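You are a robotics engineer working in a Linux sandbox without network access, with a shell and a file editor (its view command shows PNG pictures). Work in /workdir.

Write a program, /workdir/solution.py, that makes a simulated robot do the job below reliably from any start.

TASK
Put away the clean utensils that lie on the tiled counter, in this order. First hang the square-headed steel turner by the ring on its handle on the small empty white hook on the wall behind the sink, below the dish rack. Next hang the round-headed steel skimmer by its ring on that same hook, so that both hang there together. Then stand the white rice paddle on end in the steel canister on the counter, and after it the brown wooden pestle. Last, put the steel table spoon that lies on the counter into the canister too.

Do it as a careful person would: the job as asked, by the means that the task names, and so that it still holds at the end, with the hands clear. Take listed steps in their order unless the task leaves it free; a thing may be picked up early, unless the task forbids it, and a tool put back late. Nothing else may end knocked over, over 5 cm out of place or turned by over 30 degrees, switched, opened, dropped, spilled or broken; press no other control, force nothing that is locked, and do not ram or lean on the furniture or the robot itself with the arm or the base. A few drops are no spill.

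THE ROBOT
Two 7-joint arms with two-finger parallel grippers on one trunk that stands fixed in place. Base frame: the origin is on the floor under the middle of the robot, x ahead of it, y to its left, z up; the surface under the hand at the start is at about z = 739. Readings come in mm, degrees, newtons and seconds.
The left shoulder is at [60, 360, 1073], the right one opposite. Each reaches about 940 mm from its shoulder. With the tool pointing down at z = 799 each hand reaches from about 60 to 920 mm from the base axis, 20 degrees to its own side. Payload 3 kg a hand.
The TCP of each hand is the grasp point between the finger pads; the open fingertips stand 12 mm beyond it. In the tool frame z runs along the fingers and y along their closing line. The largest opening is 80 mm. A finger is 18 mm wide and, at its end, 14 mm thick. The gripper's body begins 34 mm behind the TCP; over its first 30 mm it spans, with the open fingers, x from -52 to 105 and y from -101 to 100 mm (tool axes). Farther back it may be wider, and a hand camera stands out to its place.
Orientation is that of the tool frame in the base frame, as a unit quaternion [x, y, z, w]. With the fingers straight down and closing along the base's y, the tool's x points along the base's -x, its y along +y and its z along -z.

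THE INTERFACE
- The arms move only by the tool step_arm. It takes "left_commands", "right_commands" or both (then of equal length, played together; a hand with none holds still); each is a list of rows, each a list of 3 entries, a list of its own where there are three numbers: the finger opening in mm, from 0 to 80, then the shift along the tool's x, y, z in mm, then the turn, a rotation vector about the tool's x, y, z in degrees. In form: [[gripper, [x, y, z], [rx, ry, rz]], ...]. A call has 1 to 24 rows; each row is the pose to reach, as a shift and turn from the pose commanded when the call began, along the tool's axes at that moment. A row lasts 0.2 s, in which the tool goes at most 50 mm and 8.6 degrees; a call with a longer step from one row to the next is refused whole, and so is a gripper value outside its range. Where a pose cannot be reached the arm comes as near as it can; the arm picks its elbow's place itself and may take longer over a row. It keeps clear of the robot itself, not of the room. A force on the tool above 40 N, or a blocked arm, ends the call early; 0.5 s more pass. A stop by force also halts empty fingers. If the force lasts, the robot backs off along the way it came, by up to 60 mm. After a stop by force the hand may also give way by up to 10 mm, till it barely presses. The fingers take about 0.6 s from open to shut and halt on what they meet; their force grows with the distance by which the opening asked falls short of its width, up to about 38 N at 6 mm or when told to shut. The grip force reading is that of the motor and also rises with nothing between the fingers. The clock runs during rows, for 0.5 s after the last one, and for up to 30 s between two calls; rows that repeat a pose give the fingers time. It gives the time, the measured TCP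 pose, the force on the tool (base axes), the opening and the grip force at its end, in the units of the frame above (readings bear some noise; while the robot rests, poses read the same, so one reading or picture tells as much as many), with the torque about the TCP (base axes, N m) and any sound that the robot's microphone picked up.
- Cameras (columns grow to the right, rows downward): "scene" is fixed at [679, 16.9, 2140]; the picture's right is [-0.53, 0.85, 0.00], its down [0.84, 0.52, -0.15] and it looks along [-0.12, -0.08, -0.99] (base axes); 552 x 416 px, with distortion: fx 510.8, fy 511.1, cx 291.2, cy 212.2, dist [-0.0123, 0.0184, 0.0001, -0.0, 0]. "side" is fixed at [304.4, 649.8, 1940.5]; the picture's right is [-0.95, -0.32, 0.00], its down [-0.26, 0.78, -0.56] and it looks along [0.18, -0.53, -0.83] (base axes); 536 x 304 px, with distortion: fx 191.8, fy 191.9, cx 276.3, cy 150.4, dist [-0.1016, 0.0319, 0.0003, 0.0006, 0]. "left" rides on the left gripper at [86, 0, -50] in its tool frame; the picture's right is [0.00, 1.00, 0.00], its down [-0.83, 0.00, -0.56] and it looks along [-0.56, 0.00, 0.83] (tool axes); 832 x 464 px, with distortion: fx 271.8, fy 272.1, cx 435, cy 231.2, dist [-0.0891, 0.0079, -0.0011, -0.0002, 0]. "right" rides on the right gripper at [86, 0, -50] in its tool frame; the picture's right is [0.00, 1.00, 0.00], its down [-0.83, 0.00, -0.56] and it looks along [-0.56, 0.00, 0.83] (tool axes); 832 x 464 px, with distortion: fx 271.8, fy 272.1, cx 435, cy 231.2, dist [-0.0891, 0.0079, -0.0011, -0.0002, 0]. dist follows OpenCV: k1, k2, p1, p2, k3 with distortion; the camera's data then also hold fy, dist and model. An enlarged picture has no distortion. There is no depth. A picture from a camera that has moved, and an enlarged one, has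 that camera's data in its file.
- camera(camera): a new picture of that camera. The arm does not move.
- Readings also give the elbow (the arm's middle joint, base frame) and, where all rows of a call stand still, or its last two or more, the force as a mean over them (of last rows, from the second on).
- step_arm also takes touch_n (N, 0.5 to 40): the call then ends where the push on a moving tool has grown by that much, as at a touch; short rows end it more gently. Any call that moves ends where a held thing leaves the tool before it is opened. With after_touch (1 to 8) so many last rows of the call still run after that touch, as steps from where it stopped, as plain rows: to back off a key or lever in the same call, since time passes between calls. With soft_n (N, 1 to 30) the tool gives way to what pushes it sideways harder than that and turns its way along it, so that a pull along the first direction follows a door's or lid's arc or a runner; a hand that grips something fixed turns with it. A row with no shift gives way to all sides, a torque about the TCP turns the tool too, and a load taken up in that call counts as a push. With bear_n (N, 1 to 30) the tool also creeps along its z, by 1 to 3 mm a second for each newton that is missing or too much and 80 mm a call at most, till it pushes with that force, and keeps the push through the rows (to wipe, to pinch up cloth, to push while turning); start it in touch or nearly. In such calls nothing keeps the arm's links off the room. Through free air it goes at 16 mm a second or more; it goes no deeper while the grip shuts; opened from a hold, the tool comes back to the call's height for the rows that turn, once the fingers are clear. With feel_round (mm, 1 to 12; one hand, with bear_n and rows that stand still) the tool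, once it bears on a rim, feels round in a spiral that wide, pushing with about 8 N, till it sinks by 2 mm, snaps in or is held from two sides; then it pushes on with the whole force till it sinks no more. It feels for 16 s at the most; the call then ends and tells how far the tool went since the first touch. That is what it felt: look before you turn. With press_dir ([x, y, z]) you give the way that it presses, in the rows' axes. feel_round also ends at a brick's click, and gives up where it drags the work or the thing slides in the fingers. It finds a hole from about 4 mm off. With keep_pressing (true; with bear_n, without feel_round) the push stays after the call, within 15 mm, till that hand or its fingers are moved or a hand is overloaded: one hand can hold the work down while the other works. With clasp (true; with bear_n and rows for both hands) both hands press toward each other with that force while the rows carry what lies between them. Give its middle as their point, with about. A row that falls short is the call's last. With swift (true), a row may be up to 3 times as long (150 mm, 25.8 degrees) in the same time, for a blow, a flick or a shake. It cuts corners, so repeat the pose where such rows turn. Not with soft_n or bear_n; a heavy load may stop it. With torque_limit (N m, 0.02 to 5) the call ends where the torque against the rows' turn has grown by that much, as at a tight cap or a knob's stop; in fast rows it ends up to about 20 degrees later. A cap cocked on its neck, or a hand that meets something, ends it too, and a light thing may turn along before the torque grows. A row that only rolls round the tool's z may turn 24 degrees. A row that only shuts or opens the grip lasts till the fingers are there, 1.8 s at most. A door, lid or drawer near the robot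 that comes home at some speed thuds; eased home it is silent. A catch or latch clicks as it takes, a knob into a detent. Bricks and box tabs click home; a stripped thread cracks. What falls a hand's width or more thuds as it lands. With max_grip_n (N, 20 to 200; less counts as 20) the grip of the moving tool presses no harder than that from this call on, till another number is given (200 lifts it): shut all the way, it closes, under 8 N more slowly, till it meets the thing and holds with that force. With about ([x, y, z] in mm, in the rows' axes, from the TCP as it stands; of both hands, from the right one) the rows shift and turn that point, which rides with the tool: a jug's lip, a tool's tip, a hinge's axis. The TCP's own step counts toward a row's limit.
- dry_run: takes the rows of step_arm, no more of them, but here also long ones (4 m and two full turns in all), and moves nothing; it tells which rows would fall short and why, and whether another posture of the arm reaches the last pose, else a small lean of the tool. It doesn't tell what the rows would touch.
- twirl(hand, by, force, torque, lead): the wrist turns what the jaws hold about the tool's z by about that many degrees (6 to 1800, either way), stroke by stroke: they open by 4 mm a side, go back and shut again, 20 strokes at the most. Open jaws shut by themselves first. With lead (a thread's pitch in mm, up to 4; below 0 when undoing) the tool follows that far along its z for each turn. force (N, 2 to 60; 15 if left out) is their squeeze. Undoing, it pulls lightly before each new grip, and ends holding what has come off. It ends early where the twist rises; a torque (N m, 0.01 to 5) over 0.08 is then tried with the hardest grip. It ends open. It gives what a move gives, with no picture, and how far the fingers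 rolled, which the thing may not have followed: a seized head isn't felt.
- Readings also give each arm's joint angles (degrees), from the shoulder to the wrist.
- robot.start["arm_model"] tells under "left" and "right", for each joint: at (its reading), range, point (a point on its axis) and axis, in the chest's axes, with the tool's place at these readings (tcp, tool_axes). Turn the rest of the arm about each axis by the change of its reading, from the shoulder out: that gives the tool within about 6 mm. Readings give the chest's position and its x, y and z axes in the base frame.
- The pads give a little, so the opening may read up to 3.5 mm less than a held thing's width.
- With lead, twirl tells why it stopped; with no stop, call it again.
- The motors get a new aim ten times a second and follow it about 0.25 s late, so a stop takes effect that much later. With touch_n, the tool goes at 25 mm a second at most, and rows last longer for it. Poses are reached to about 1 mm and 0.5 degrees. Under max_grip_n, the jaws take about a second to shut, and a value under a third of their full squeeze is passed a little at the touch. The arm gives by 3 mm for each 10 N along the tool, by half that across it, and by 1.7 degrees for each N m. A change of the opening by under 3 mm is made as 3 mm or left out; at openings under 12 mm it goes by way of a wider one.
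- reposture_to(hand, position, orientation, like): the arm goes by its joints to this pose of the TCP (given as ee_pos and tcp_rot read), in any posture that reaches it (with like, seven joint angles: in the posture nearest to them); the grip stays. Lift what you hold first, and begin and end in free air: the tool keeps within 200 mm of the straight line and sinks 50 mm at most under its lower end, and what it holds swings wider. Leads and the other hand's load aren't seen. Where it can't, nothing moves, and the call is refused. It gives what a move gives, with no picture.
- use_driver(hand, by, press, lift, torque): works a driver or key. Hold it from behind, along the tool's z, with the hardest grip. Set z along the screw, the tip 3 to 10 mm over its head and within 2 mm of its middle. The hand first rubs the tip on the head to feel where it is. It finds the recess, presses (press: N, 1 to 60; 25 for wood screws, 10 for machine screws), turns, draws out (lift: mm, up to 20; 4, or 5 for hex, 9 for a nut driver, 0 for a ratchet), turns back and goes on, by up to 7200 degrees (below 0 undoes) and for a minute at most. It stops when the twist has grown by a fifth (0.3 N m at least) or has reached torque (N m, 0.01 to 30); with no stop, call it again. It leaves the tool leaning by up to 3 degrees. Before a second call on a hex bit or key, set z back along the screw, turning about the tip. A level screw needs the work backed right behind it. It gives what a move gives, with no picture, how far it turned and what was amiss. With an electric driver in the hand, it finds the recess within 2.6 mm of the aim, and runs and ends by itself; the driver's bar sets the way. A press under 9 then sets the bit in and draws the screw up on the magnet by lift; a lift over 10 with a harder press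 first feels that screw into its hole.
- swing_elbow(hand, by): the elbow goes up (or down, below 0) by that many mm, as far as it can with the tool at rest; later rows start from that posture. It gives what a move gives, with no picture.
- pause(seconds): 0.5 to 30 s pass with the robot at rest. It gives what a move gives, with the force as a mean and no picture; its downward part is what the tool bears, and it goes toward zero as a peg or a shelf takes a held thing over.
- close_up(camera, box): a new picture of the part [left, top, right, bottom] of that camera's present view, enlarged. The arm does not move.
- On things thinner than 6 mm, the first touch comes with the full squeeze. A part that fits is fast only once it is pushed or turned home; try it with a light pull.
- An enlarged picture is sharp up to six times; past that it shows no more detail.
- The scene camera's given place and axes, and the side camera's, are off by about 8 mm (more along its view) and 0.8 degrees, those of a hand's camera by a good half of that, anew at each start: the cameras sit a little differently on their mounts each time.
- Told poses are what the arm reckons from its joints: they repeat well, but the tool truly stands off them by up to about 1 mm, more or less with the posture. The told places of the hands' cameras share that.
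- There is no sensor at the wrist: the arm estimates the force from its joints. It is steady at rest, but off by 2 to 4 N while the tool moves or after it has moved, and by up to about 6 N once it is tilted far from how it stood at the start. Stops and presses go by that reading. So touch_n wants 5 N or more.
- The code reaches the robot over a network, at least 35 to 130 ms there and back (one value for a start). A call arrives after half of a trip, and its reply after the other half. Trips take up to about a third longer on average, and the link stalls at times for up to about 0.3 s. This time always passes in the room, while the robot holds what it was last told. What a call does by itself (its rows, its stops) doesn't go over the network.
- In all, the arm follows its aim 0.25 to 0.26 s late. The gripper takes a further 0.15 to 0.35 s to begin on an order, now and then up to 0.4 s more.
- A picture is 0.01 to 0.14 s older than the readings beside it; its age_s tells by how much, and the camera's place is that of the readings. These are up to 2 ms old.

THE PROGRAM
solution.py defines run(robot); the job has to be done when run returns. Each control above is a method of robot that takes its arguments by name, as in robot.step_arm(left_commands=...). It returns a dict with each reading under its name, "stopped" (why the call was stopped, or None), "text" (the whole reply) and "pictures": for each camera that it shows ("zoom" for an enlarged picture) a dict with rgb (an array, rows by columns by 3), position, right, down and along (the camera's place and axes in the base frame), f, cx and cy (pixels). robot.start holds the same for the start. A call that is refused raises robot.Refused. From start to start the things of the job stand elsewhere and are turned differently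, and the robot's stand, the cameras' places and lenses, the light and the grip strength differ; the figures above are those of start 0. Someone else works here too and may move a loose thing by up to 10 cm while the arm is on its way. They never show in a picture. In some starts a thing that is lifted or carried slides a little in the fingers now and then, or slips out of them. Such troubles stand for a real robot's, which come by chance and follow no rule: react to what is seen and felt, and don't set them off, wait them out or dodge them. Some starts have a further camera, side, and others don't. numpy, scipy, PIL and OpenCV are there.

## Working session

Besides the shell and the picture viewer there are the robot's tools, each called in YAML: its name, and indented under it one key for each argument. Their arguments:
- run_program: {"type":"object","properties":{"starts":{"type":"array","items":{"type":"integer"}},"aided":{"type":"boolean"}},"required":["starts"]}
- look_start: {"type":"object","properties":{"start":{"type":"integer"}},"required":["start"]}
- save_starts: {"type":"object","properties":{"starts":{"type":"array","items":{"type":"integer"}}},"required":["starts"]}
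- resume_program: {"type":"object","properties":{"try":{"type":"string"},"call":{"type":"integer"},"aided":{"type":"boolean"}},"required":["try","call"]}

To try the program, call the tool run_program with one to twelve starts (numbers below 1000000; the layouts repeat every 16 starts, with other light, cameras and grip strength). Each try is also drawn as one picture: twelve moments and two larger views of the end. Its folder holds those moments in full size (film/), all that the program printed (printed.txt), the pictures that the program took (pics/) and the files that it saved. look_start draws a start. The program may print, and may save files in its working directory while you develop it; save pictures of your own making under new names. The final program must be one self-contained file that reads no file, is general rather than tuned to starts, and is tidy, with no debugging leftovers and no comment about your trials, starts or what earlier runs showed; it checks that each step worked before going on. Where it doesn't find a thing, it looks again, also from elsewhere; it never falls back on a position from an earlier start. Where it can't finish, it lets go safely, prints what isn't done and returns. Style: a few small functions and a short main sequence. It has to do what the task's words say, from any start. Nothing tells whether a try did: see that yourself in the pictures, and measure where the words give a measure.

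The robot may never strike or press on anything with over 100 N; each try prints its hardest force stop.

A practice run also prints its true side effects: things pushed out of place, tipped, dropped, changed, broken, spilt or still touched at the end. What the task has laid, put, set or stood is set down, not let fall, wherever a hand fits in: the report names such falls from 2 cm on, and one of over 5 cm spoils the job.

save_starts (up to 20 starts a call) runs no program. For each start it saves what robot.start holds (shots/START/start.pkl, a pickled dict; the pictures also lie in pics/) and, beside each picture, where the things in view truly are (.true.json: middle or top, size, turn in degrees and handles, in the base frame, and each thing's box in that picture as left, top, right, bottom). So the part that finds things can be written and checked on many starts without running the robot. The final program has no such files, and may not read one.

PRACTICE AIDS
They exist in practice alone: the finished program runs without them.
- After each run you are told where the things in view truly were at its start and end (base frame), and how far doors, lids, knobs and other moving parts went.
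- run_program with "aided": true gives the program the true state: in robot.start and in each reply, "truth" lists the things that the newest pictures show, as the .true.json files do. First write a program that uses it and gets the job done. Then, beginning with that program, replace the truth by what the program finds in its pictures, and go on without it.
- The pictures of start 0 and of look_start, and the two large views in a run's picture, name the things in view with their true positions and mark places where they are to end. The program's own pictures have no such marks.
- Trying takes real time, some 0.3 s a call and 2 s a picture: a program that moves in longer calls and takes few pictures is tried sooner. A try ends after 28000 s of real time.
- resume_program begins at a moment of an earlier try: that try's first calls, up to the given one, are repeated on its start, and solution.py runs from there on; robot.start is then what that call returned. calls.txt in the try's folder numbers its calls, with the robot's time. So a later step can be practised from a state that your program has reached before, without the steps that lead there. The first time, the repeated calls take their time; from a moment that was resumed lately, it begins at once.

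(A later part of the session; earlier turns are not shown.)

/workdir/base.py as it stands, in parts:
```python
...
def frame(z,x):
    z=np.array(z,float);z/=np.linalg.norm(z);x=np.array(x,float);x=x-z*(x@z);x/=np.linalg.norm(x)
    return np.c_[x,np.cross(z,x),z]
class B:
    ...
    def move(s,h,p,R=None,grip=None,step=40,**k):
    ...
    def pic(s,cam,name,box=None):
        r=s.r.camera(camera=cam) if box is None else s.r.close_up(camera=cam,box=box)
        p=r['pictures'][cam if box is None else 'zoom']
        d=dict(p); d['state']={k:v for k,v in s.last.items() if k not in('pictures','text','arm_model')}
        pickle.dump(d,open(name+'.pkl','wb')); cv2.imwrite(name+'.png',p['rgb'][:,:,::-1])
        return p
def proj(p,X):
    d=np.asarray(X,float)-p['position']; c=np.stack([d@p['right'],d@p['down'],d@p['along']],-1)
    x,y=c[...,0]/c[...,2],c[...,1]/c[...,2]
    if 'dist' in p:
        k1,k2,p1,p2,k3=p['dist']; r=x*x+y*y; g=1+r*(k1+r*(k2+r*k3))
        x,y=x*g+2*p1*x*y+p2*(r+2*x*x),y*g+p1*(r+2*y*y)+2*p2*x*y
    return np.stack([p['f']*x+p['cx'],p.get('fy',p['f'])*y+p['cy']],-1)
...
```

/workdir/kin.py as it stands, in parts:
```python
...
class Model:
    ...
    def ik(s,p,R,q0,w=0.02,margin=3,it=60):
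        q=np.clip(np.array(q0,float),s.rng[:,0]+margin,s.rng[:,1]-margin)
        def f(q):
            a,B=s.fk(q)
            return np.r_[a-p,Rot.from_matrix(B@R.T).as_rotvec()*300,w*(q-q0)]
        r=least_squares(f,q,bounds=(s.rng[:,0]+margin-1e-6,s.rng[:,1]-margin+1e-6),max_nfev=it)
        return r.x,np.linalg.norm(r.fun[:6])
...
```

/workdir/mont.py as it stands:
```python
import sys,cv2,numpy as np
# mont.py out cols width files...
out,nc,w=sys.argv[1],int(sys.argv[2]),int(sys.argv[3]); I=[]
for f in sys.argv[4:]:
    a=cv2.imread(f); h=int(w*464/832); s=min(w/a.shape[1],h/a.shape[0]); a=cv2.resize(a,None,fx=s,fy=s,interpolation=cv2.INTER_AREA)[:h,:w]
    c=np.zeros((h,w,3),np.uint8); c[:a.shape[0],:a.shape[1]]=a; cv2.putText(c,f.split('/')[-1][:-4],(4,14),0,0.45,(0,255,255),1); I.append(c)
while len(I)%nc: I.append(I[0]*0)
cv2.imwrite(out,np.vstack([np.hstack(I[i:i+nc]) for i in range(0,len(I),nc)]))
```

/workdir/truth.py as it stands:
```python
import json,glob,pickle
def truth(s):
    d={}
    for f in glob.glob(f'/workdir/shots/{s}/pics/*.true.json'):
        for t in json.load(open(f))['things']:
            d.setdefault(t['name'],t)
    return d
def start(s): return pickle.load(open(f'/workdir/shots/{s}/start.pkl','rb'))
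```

run_program:
  starts: [0]

```text
start 0: the program ran to its end; ended at 36 s after 38 calls; force stops 1, the hardest at 40 N; side effects: steel turner is still touched; picture: runs/004_start0/film.png
truly, at the start (base frame, mm): steel turner middle [561.0, -30.0, 741.0], turned -90.0 degrees; white hook top [871.0, -454.0, 1175.0], turned -90.0 degrees; steel skimmer middle [563.0, 100.0, 741.0], turned -90.0 degrees; rice paddle middle [465.0, 229.0, 744.0], turned -178.0 degrees; rack pot top [684.0, 267.0, 743.0], turned 25.0 degrees; pestle middle [643.0, 413.0, 759.0], turned -90.0 degrees; table spoon middle [493.0, 580.0, 741.0], turned 4.0 degrees; steel canister middle [684.0, 267.0, 802.0], turned 25.0 degrees; rice bowl middle [760.0, -185.0, 1379.0], turned -90.0 degrees; rice bowl middle [760.0, -249.0, 1379.0], turned -90.0 degrees; steel dipper middle [852.0, 212.0, 1262.0], turned 0.0 degrees; rice bowl middle [760.0, -313.0, 1379.0], turned -90.0 degrees; hand towel middle [866.0, 485.0, 1158.0], its own corners [[851.0, 550.0, 1059.0], [864.0, 418.0, 1107.0], [875.0, 428.0, 1069.0], [885.0, 546.0, 1107.0]], 17% lying open; rice bowl middle [760.0, -377.0, 1379.0], turned -90.0 degrees; hand towel middle [862.0, 119.0, 1187.0], its own corners [[839.0, 165.0, 1139.0], [856.0, 54.0, 1051.0], [866.0, 122.0, 1367.0], [882.0, 164.0, 1130.0]], 19% lying open; tea cup middle [800.0, -173.0, 1603.0], turned -90.0 degrees
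truly, at the end (base frame, mm): steel turner middle [561.0, -31.0, 891.0], turned -90.0 degrees; white hook top [871.0, -454.0, 1175.0], turned -90.0 degrees; steel skimmer middle [563.0, 100.0, 741.0], turned -90.0 degrees; rice paddle middle [465.0, 229.0, 744.0], turned -178.0 degrees; rack pot top [684.0, 267.0, 743.0], turned 25.0 degrees; pestle middle [643.0, 413.0, 759.0], turned -90.0 degrees; table spoon middle [493.0, 580.0, 741.0], turned 4.0 degrees; steel canister middle [684.0, 267.0, 802.0], turned 25.0 degrees; dish rag middle [792.0, 29.0, 763.0], its own corners [[817.0, 117.0, 742.0], [811.0, -19.0, 742.0], [832.0, -31.0, 844.0], [682.0, 101.0, 746.0]], 43% lying open; kitchen tap lever middle [779.0, -227.0, 788.0], turned to 0.0 degrees (shut 0.0, open 50.0); kitchen tap spout middle [786.0, -260.0, 976.0], turned to 0.0 degrees (shut -45.0, open 25.0); round serving tray middle [870.0, -177.0, 990.0], turned -90.0 degrees; plastic spoon middle [700.0, -314.0, 660.0], turned 88.0 degrees; plastic tub middle [700.0, -300.0, 653.0], turned -90.0 degrees; steel dipper middle [851.0, 212.0, 1261.0], turned 1.0 degrees
truly, parts that move: kitchen tap spout turns from -45 (shut) to 25 (open) degrees: 0 at the start, 0 to 0 on the way, 0 at the end; kitchen tap lever turns from 0 (shut) to 50 (open) degrees: 0 at the start, 0 to 0 on the way, 0 at the end
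as blocked (hand on something outside); the commanded pose is now the measured one []
move 8.0 [686.3, 412.6, 930.2] [0.0, 0.956, 0.0, -0.293] [-1.7, 46.7, -3.5, 67.1, -0.1, 100.1, -4.9] F [-0.3, 0.1, 1.6] gap 79.9 0.1 None []
move 10.0 [536.4, 580.2, 931.0] [0.0, 0.956, -0.001, -0.292] [-11.3, 25.0, -10.4, 104.3, -7.7, 83.1, -19.0] F [0.3, -1.3, 0.4] gap 79.9 0.0 None []
move 13.4 [489.6, 441.4, 799.5] [0.702, -0.698, -0.101, -0.102] [24.1, 18.9, -31.8, 148.2, -25.9, 15.2, 109.2] F [-0.4, 1.1, 0.9] gap 79.9 0.0 None []
move 16.8 [490.6, 438.3, 950.2] [0.003, 1.0, 0.001, -0.001] [13.3, -8.5, -23.9, 147.5, -5.5, 40.5, -6.6] F [-0.3, 0.3, 0.5] gap 79.9 0.1 None []
move 18.9 [556.0, -46.9, 1074.7] [0.0, 0.983, -0.002, -0.184] [24.7, 18.9, 4.8, 90.6, 8.5, 89.4, 28.1] F [-1.0, 1.0, -1.4] gap 79.9 0.1 stopped in row 8 (right hand): the force on the tool passed its limit at 40 N (the readings are from after the stop); the commanded pose is now the measured one []
move 19.9 [556.7, -46.0, 1074.5] [0.0, 0.983, -0.001, -0.182] [24.7, 18.8, 4.9, 90.8, 8.5, 89.1, 28.1] F [-0.9, 0.8, -1.5] gap 79.9 0.1 stopped in row 2 (right hand): the arm was blocked (hand on something outside); the commanded pose is now the measured one []
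move 22.0 [545.1, -41.0, 1054.5] [-0.003, 0.983, -0.001, -0.183] [25.2, 17.9, 5.3, 95.0, 8.8, 85.7, 28.1] F [0.7, 0.2, 0.3] gap 33.8 0.0 stopped in row 3 (right hand): the arm was blocked; the commanded pose is now the measured one []
move 24.3 [526.2, -30.3, 766.3] [-0.001, 0.977, -0.002, -0.215] [26.2, 42.2, 6.2, 102.4, 9.9, 57.3, 24.5] F [0.8, -0.5, 0.4] gap 33.8 0.2 None []
move 27.2 [525.5, -30.0, 754.2] [-0.001, 0.976, 0.001, -0.217] [26.0, 43.7, 6.4, 102.0, 10.2, 56.4, 24.1] F [0.2, -0.2, 1.1] gap 33.8 0.2 stopped in row 12 (right hand): the force on the tool changed by as much as was asked; the commanded pose now lies on the row's line, as far along as the tool got []
move 28.0 [525.5, -30.0, 754.2] [0.003, 0.976, 0.003, -0.216] [25.9, 43.7, 6.4, 102.1, 10.4, 56.2, 24.3] F [0.3, 0.3, 1.1] gap 33.8 0.0 None []
move 29.3 [526.0, -29.7, 754.5] [0.0, 0.976, -0.004, -0.217] [26.3, 43.9, 6.2, 101.5, 9.8, 57.0, 24.7] F [0.3, -0.2, 0.8] gap 13.0 38.2 None []
move 31.8 [525.7, -30.6, 904.0] [-0.001, 0.976, 0.001, -0.218] [24.9, 27.7, 7.1, 103.7, 10.4, 70.7, 26.4] F [0.9, 1.1, -0.9] gap 13.0 37.9 None []
move 35.1 [520.2, 199.7, 900.5] [0.655, 0.651, -0.27, 0.272] [35.6, 9.9, -27.6, 138.9, 71.0, 52.9, -138.0] F [-1.4, 1.1, 0.1] gap 79.9 0.2 None []
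```

```bash
cd /workdir/runs/004_start0; head -5 printed.txt | cut -c1-260; python3 ../../mont.py ../../v/m.png 3 620 padz.png canz.png pesz.png spoz.png sposz.png fin.png pre.png shut.png held.png side1z.png side2z.png skiz.png
```

```text
move 2.0 [519.3, 349.0, 1100.4] [0.0, 1.0, 0.0, 0.0] [4.8, -16.4, -3.2, 132.1, -1.0, 64.3, 2.2] F [-1.7, 0.7, 0.7] gap 79.9 0.1 None []
move 3.8 [508.4, 229.0, 930.7] [0.0, 0.956, 0.001, -0.292] [10.4, 16.5, 3.0, 116.6, 6.7, 80.2, 10.6] F [-1.4, 1.2, 0.8] gap 79.9 0.1 None []
move 6.2 [581.7, 248.2, 942.2] [-0.001, 0.957, 0.001, -0.291] [8.5, 26.2, 1.7, 99.5, 4.9, 87.8, 8.7] F [-1.5, 0.2, 0.9] gap 79.9 0.1 stopped in row 4 (left hand): the arm was blocked (hand on something outside); the commanded pose is now the measured one []
move 8.0 [686.3, 412.6, 930.2] [0.0, 0.956, 0.0, -0.293] [-1.7, 46.7, -3.5, 67.1, -0.1, 100.1, -4.9] F [-0.3, 0.1, 1.6] gap 79.9 0.1 None []
move 10.0 [536.4, 580.2, 931.0] [0.0, 0.956, -0.001, -0.292] [-11.3, 25.0, -10.4, 104.3, -7.7, 83.1, -19.0] F [0.3, -1.3, 0.4] gap 79.9 0.0 None []
```

View /workdir/v/m.png

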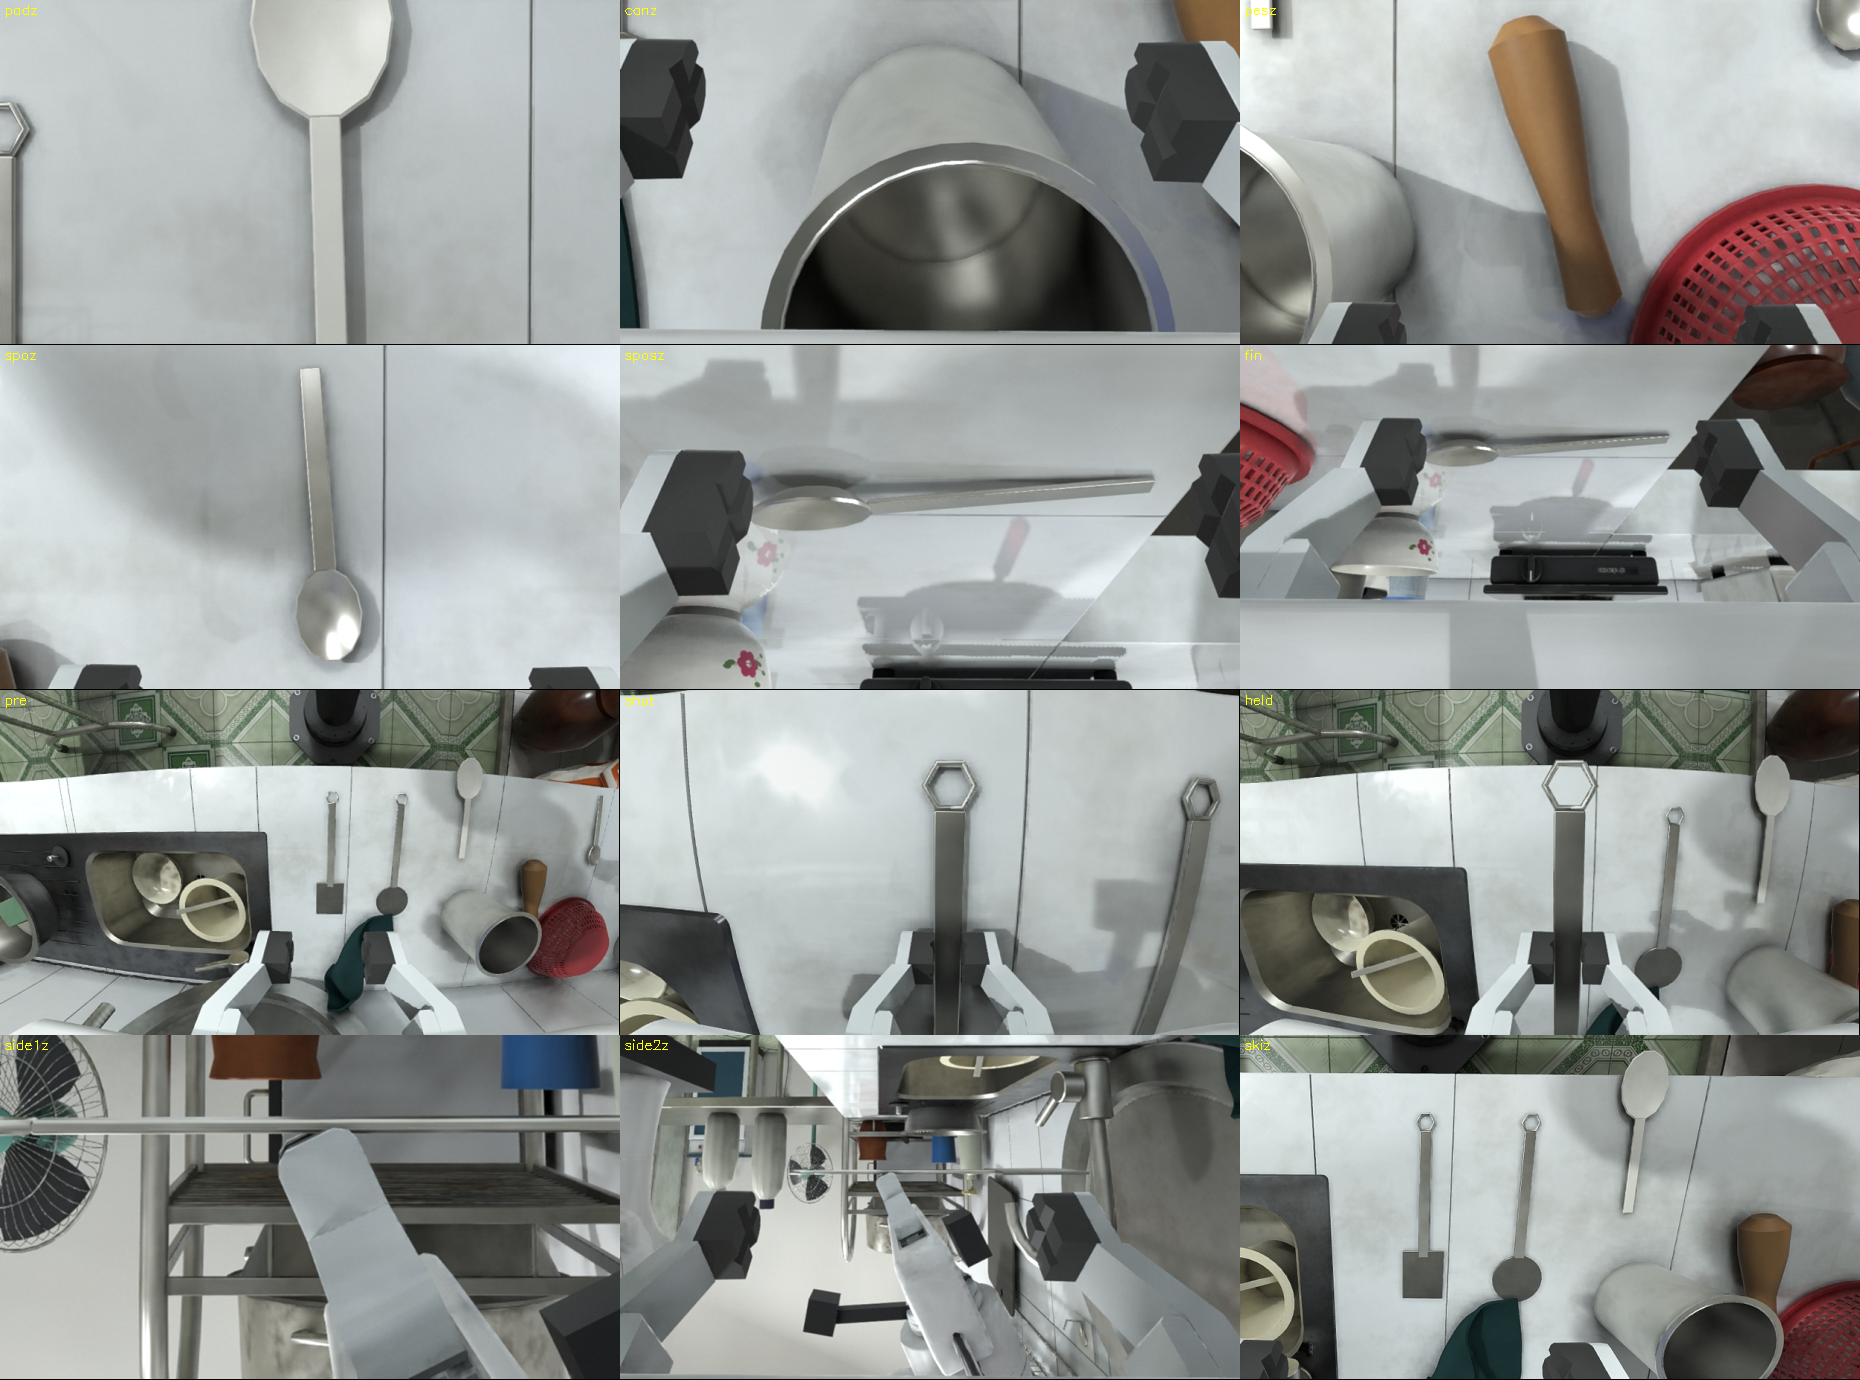

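```bash
cd /workdir; cat >> base.py <<'E'
def load(n): return pickle.load(open(n+'.pkl','rb'))
def plane(p,o,ex,ey,xr,yr,s,grid=10):
    """image with columns along ex, rows along ey"""
    A,Bb=np.meshgrid(np.arange(*xr,s),np.arange(*yr,s))
    uv=proj(p,np.array(o)+A[...,None]*np.array(ex)+Bb[...,None]*np.array(ey)).astype(np.float32)
    a=cv2.remap(p['rgb'][:,:,::-1],uv[...,0],uv[...,1],cv2.INTER_CUBIC)
    if grid:
        for v in range(int(np.ceil(xr[0]/grid))*grid,int(xr[1]),grid): a[::(2 if v%50==0 else 5),min(a.shape[1]-1,int(round((v-xr[0])/s)))]=(0,255,0) if v==0 else (0,0,255)
        for v in range(int(np.ceil(yr[0]/grid))*grid,int(yr[1]),grid): a[min(a.shape[0]-1,int(round((v-yr[0])/s))),::(2 if v%50==0 else 5)]=(0,255,0) if v==0 else (0,0,255)
    return a
def stack(I,ax=0):
    m=max(i.shape[1-ax] for i in I)
    return np.concatenate([np.pad(i,[(0,m-i.shape[0] if ax else 2),(0,2 if ax else m-i.shape[1]),(0,0)]) for i in I],ax)
def tool(p,h):
    s=p['state']; return np.array(s[h+'_ee_pos']),Rot.from_quat(s[h+'_tcp_rot']).as_matrix()
def u(a): return np.array([np.cos(np.radians(a)),np.sin(np.radians(a)),0])
E
python3 - <<'E'
from base import *
r='runs/004_start0/'
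p=load(r+'side2z'); t,R=tool(p,'right')
hand=plane(p,t,R[:,0],R[:,2],(-80,130),(-150,30),0.3)
I=[plane(load(r+'padz'),[465,229,747],u(-178),u(-88),(-105,105),(-35,35),.25),
plane(load(r+'pad'),[465,229,747],u(-178),u(-88),(-105,105),(-35,35),.25),
plane(load(r+'pesz'),[643,413,759],u(13.6),u(103.6),(-105,105),(-35,35),.25),
plane(load(r+'spoz'),[493,580,744],u(4),u(94),(-105,105),(-30,30),.25),
plane(load(r+'sposz'),[493,580,739],u(4),[0,0,-1],(-105,105),(-25,10),.25)]
J=[plane(load(r+'skiz'),[449,-30,742],u(0),u(90),(-20,250),(-40,40),.33),plane(load(r+'skiz'),[449,100,742],u(0),u(90),(-20,250),(-40,40),.33),hand]
cv2.imwrite('v/m.png',stack([stack(I),stack(J)],1))
E
```

```text
(no output)
```

View /workdir/v/m.png

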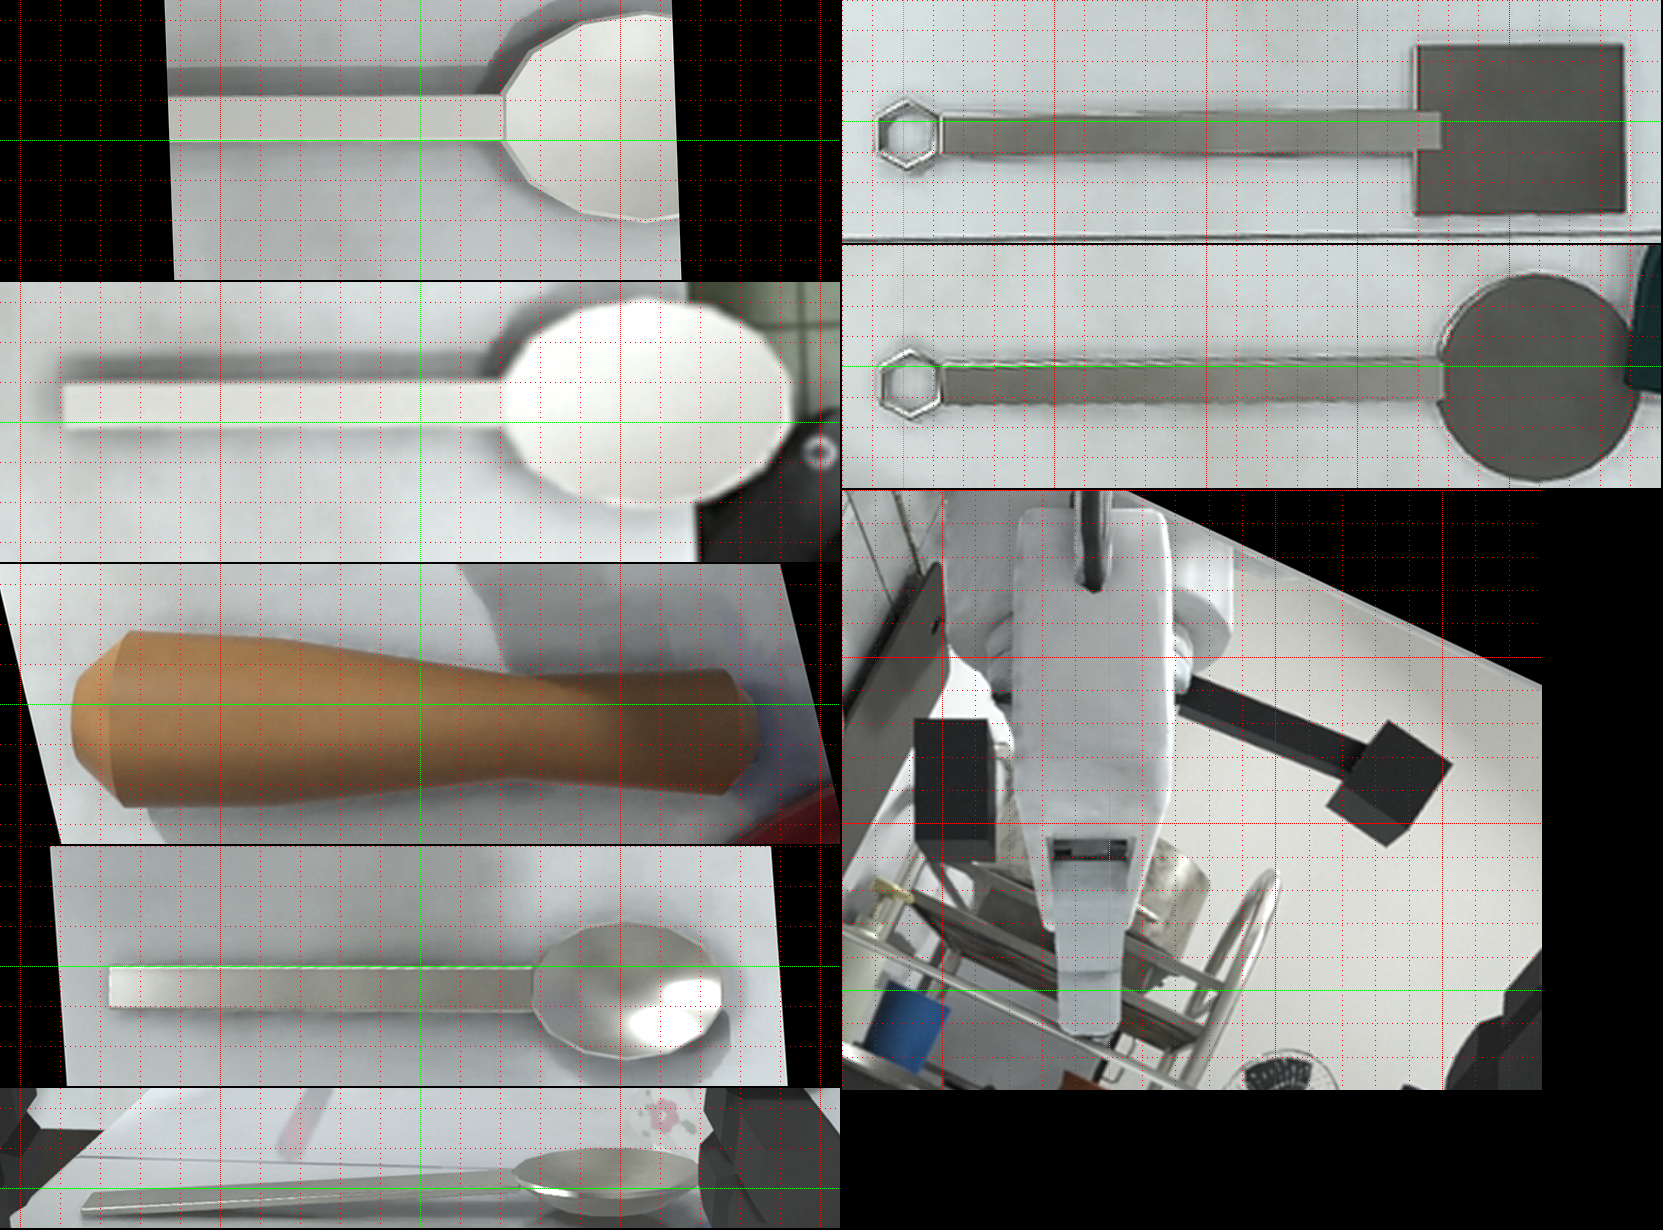

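```bash
cd /workdir; python3 - <<'E'
from base import *
from truth import *
I=[]
for s in (0,1,2,3,4,5):
    st=start(s)
    I.append(np.hstack([cv2.resize(st['pictures'][h]['rgb'][285:440,220:660,::-1],None,fx=1.8,fy=1.8,interpolation=cv2.INTER_CUBIC) for h in('left','right')]))
cv2.imwrite('v/m.png',np.vstack(I[:4]))
E
```

```text
(no output)
```

View /workdir/v/m.png

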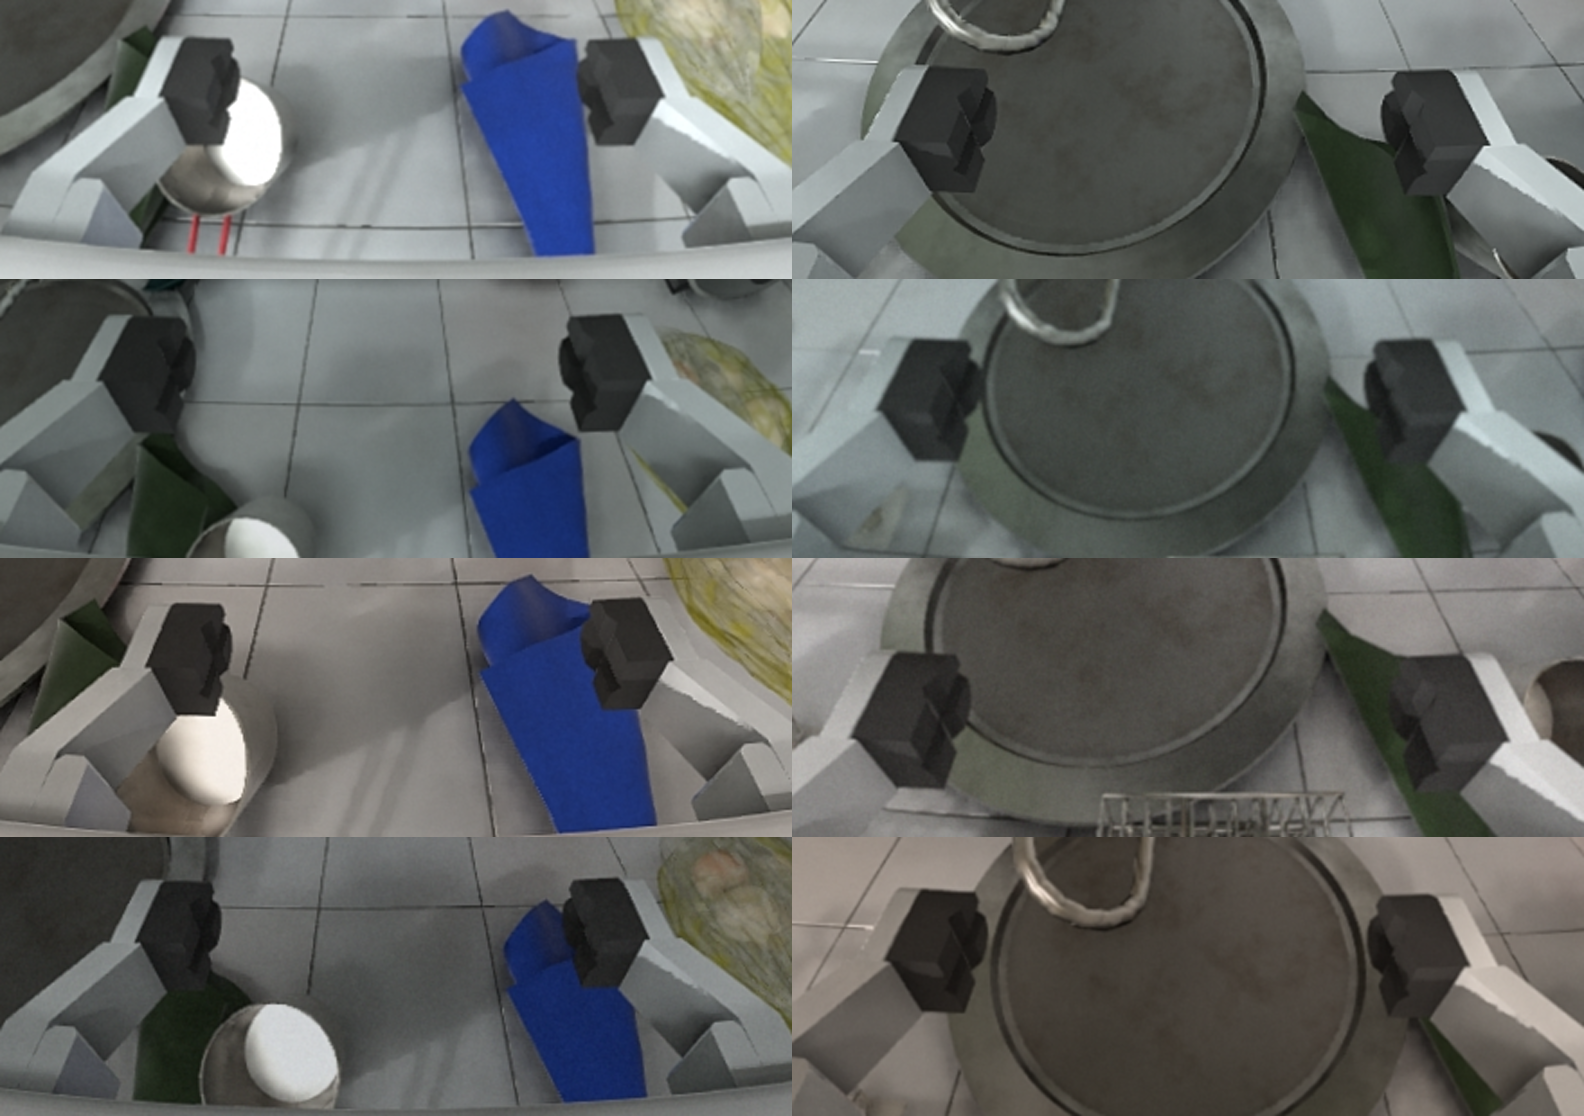

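```bash
cd /workdir; python3 - <<'E'
from base import *
r='runs/004_start0/'
I=[]
for n,f in (('a0','runs/002_start0/a0'),('pre',r+'pre'),('held',r+'held')):
    a=cv2.imread(f+'.png')[312:404,270:630]; a=cv2.resize(a,None,fx=5,fy=5,interpolation=cv2.INTER_CUBIC); a=(255*(a/255.)**.6).astype(np.uint8); I.append(a)
cv2.imwrite('v/m.png',np.vstack(I))
E
python3 -c "
from kin import *; from truth import *
np.set_printoptions(precision=0,suppress=True,linewidth=200)
m=Model(start(0)['arm_model']['right'])
for yaw in (0,-8,-15,8):
  for al in (10,15,30):
    out=[]
    for hx,hy in ((771,-404),(771,-504),(871,-404),(921,-404),(921,-504)):
      for back in (20,120):
        a=np.radians(al); p=np.array([hx-back,hy,1110.]); R=Rot.from_euler('z',yaw,degrees=True).as_matrix()@frame([np.cos(a),0,np.sin(a)],[0,0,1])
        q,e=m.ik(p,R,np.array([-75,65,80,110,140,45,-40.])); out.append('%4.0f%s'%(q[4],'*' if e>1 else ' '))
    print(yaw,al,*out)
"

```

```text
0 10  161*  161*  156   156   161*  161*  161*  161*  150   155 
0 15  160   160   150   150   158   160   156   159   144   149 
0 30  141   140   133   132   139   141   137   140   130   133 
-8 10  161*  161*  161*  161*  161*  161*  161*  161*  161*  161*
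-8 15  161   161   160   159   161   161   161   161   157   160 
-8 30  146   145   141   139   146   146   144   146   138   141 
-15 10  161*  161*  161*  161*  161*  161*  161*  161*  161*  161*
-15 15  161   161   161   161   161   161   161   161   161   161 
-15 30  150   149   146   144   150   150   149   151   145   146 
8 10  157   158   143   144   153   157   149   155   130   141 
8 15  151   151   137   138   147   151   143   149   127   136 
8 30  133   133   124   123   131   133   129   133   121   124 
```

View /workdir/v/m.png

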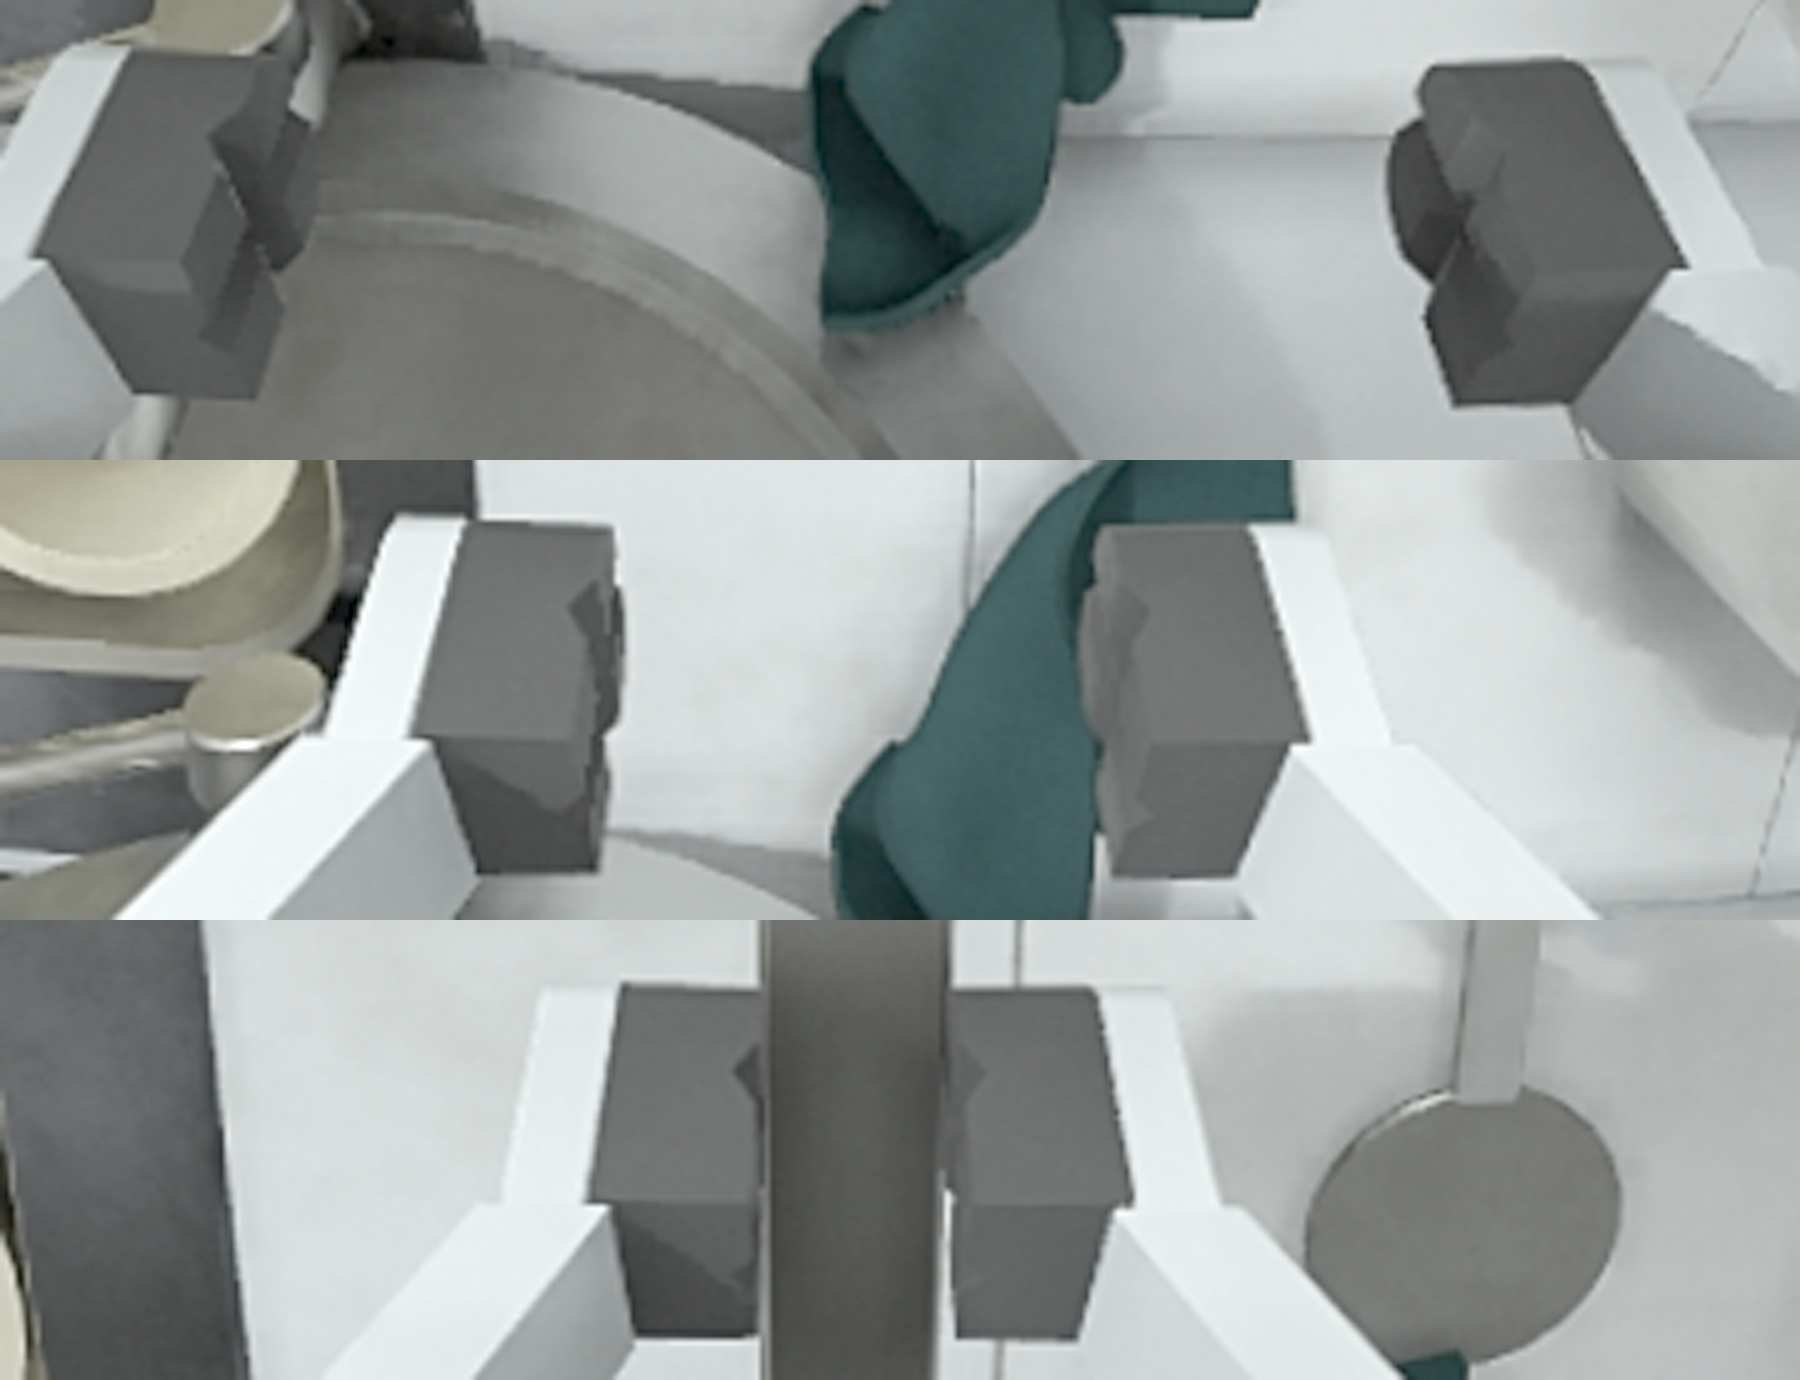

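```bash
cd /workdir; python3 - <<'E'
from base import *
from scipy.optimize import least_squares
np.set_printoptions(precision=2,suppress=True)
obs={79.9:[[(128,53),(35,256),(50,260),(135,396)],[(1590,62),(1687,267),(1670,272),(1570,402)]],
33.8:[[(467,60),(412,275),(428,280),(477,413)],[(1252,65),(1310,282),(1293,286),(1237,416)]],
13.0:[[(620,65),(589,280),(609,287),(635,415)],[(1097,69),(1135,283),(1113,290),(1078,419)]]}
p=load('runs/004_start0/pre'); t,R=tool(p,'right')
print(R.T@(p['position']-t),R.T@p['down'],R.T@p['along'])
a=np.radians(34.2)
def res(v):
    Q=Rot.from_rotvec([v[13],0,v[14]]).as_matrix()
    c=dict(p,position=np.array([86,v[12],-50]),right=Q@[0,1,0],down=Q@[-np.cos(a),0,-np.sin(a)],along=Q@[-np.sin(a),0,np.cos(a)])
    r=[]
    for g,o in obs.items():
        for s,uv in zip((-1,1),o):
            X=v[:12].reshape(4,3).copy(); X[:,1]=s*(X[:,1]+g/2)
            r.append(proj(c,X)-((np.array(uv)+.5)/5-.5+[270,312]))
    return np.ravel(r)
r=least_squares(res,np.r_[9,9,10,9,9,-9,9,9,-9,-9,9,-9,0,0,0.]); print(r.x[:12].reshape(4,3),r.x[12],np.degrees(r.x[13:]),np.abs(r.fun).max())
E
```

```text
[ 85.61   0.62 -50.8 ] [-0.83 -0.   -0.56] [-0.56 -0.    0.83]
[[11.37  9.03  5.27]
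 [10.57  9.21 -9.18]
 [10.69  8.01 -9.54]
 [-6.11  7.96 -9.52]] -1.9846004830456951 [ 0.43 -0.22] 0.5488503795770612
```

```bash
cd /workdir; cat base.py > solution.py; cat >> solution.py <<'E'
def run(robot):
    b=B(robot); D=frame([0,0,-1],[-1,0,0])
    b.move('left',[400,360,1060],D); b.move('right',[400,-60,1060],D)
    b.pic('left','sl'); b.pic('right','sr')
    b.pic('left','slz',[165,0,705,301]);b.pic('right','srz',[165,0,705,301])
    a=np.radians(58); R=frame([np.sin(a),0,-np.cos(a)],[0,0,-1])
    b.move('right',[540,-340,1110],R); b.pic('right','h0'); b.pic('right','h0z',[200,180,560,380])
    b.move('right',[540,-540,1110],R); b.pic('right','h1'); b.pic('right','h1z',[310,180,670,380])
E
```

```text
(no output)
```

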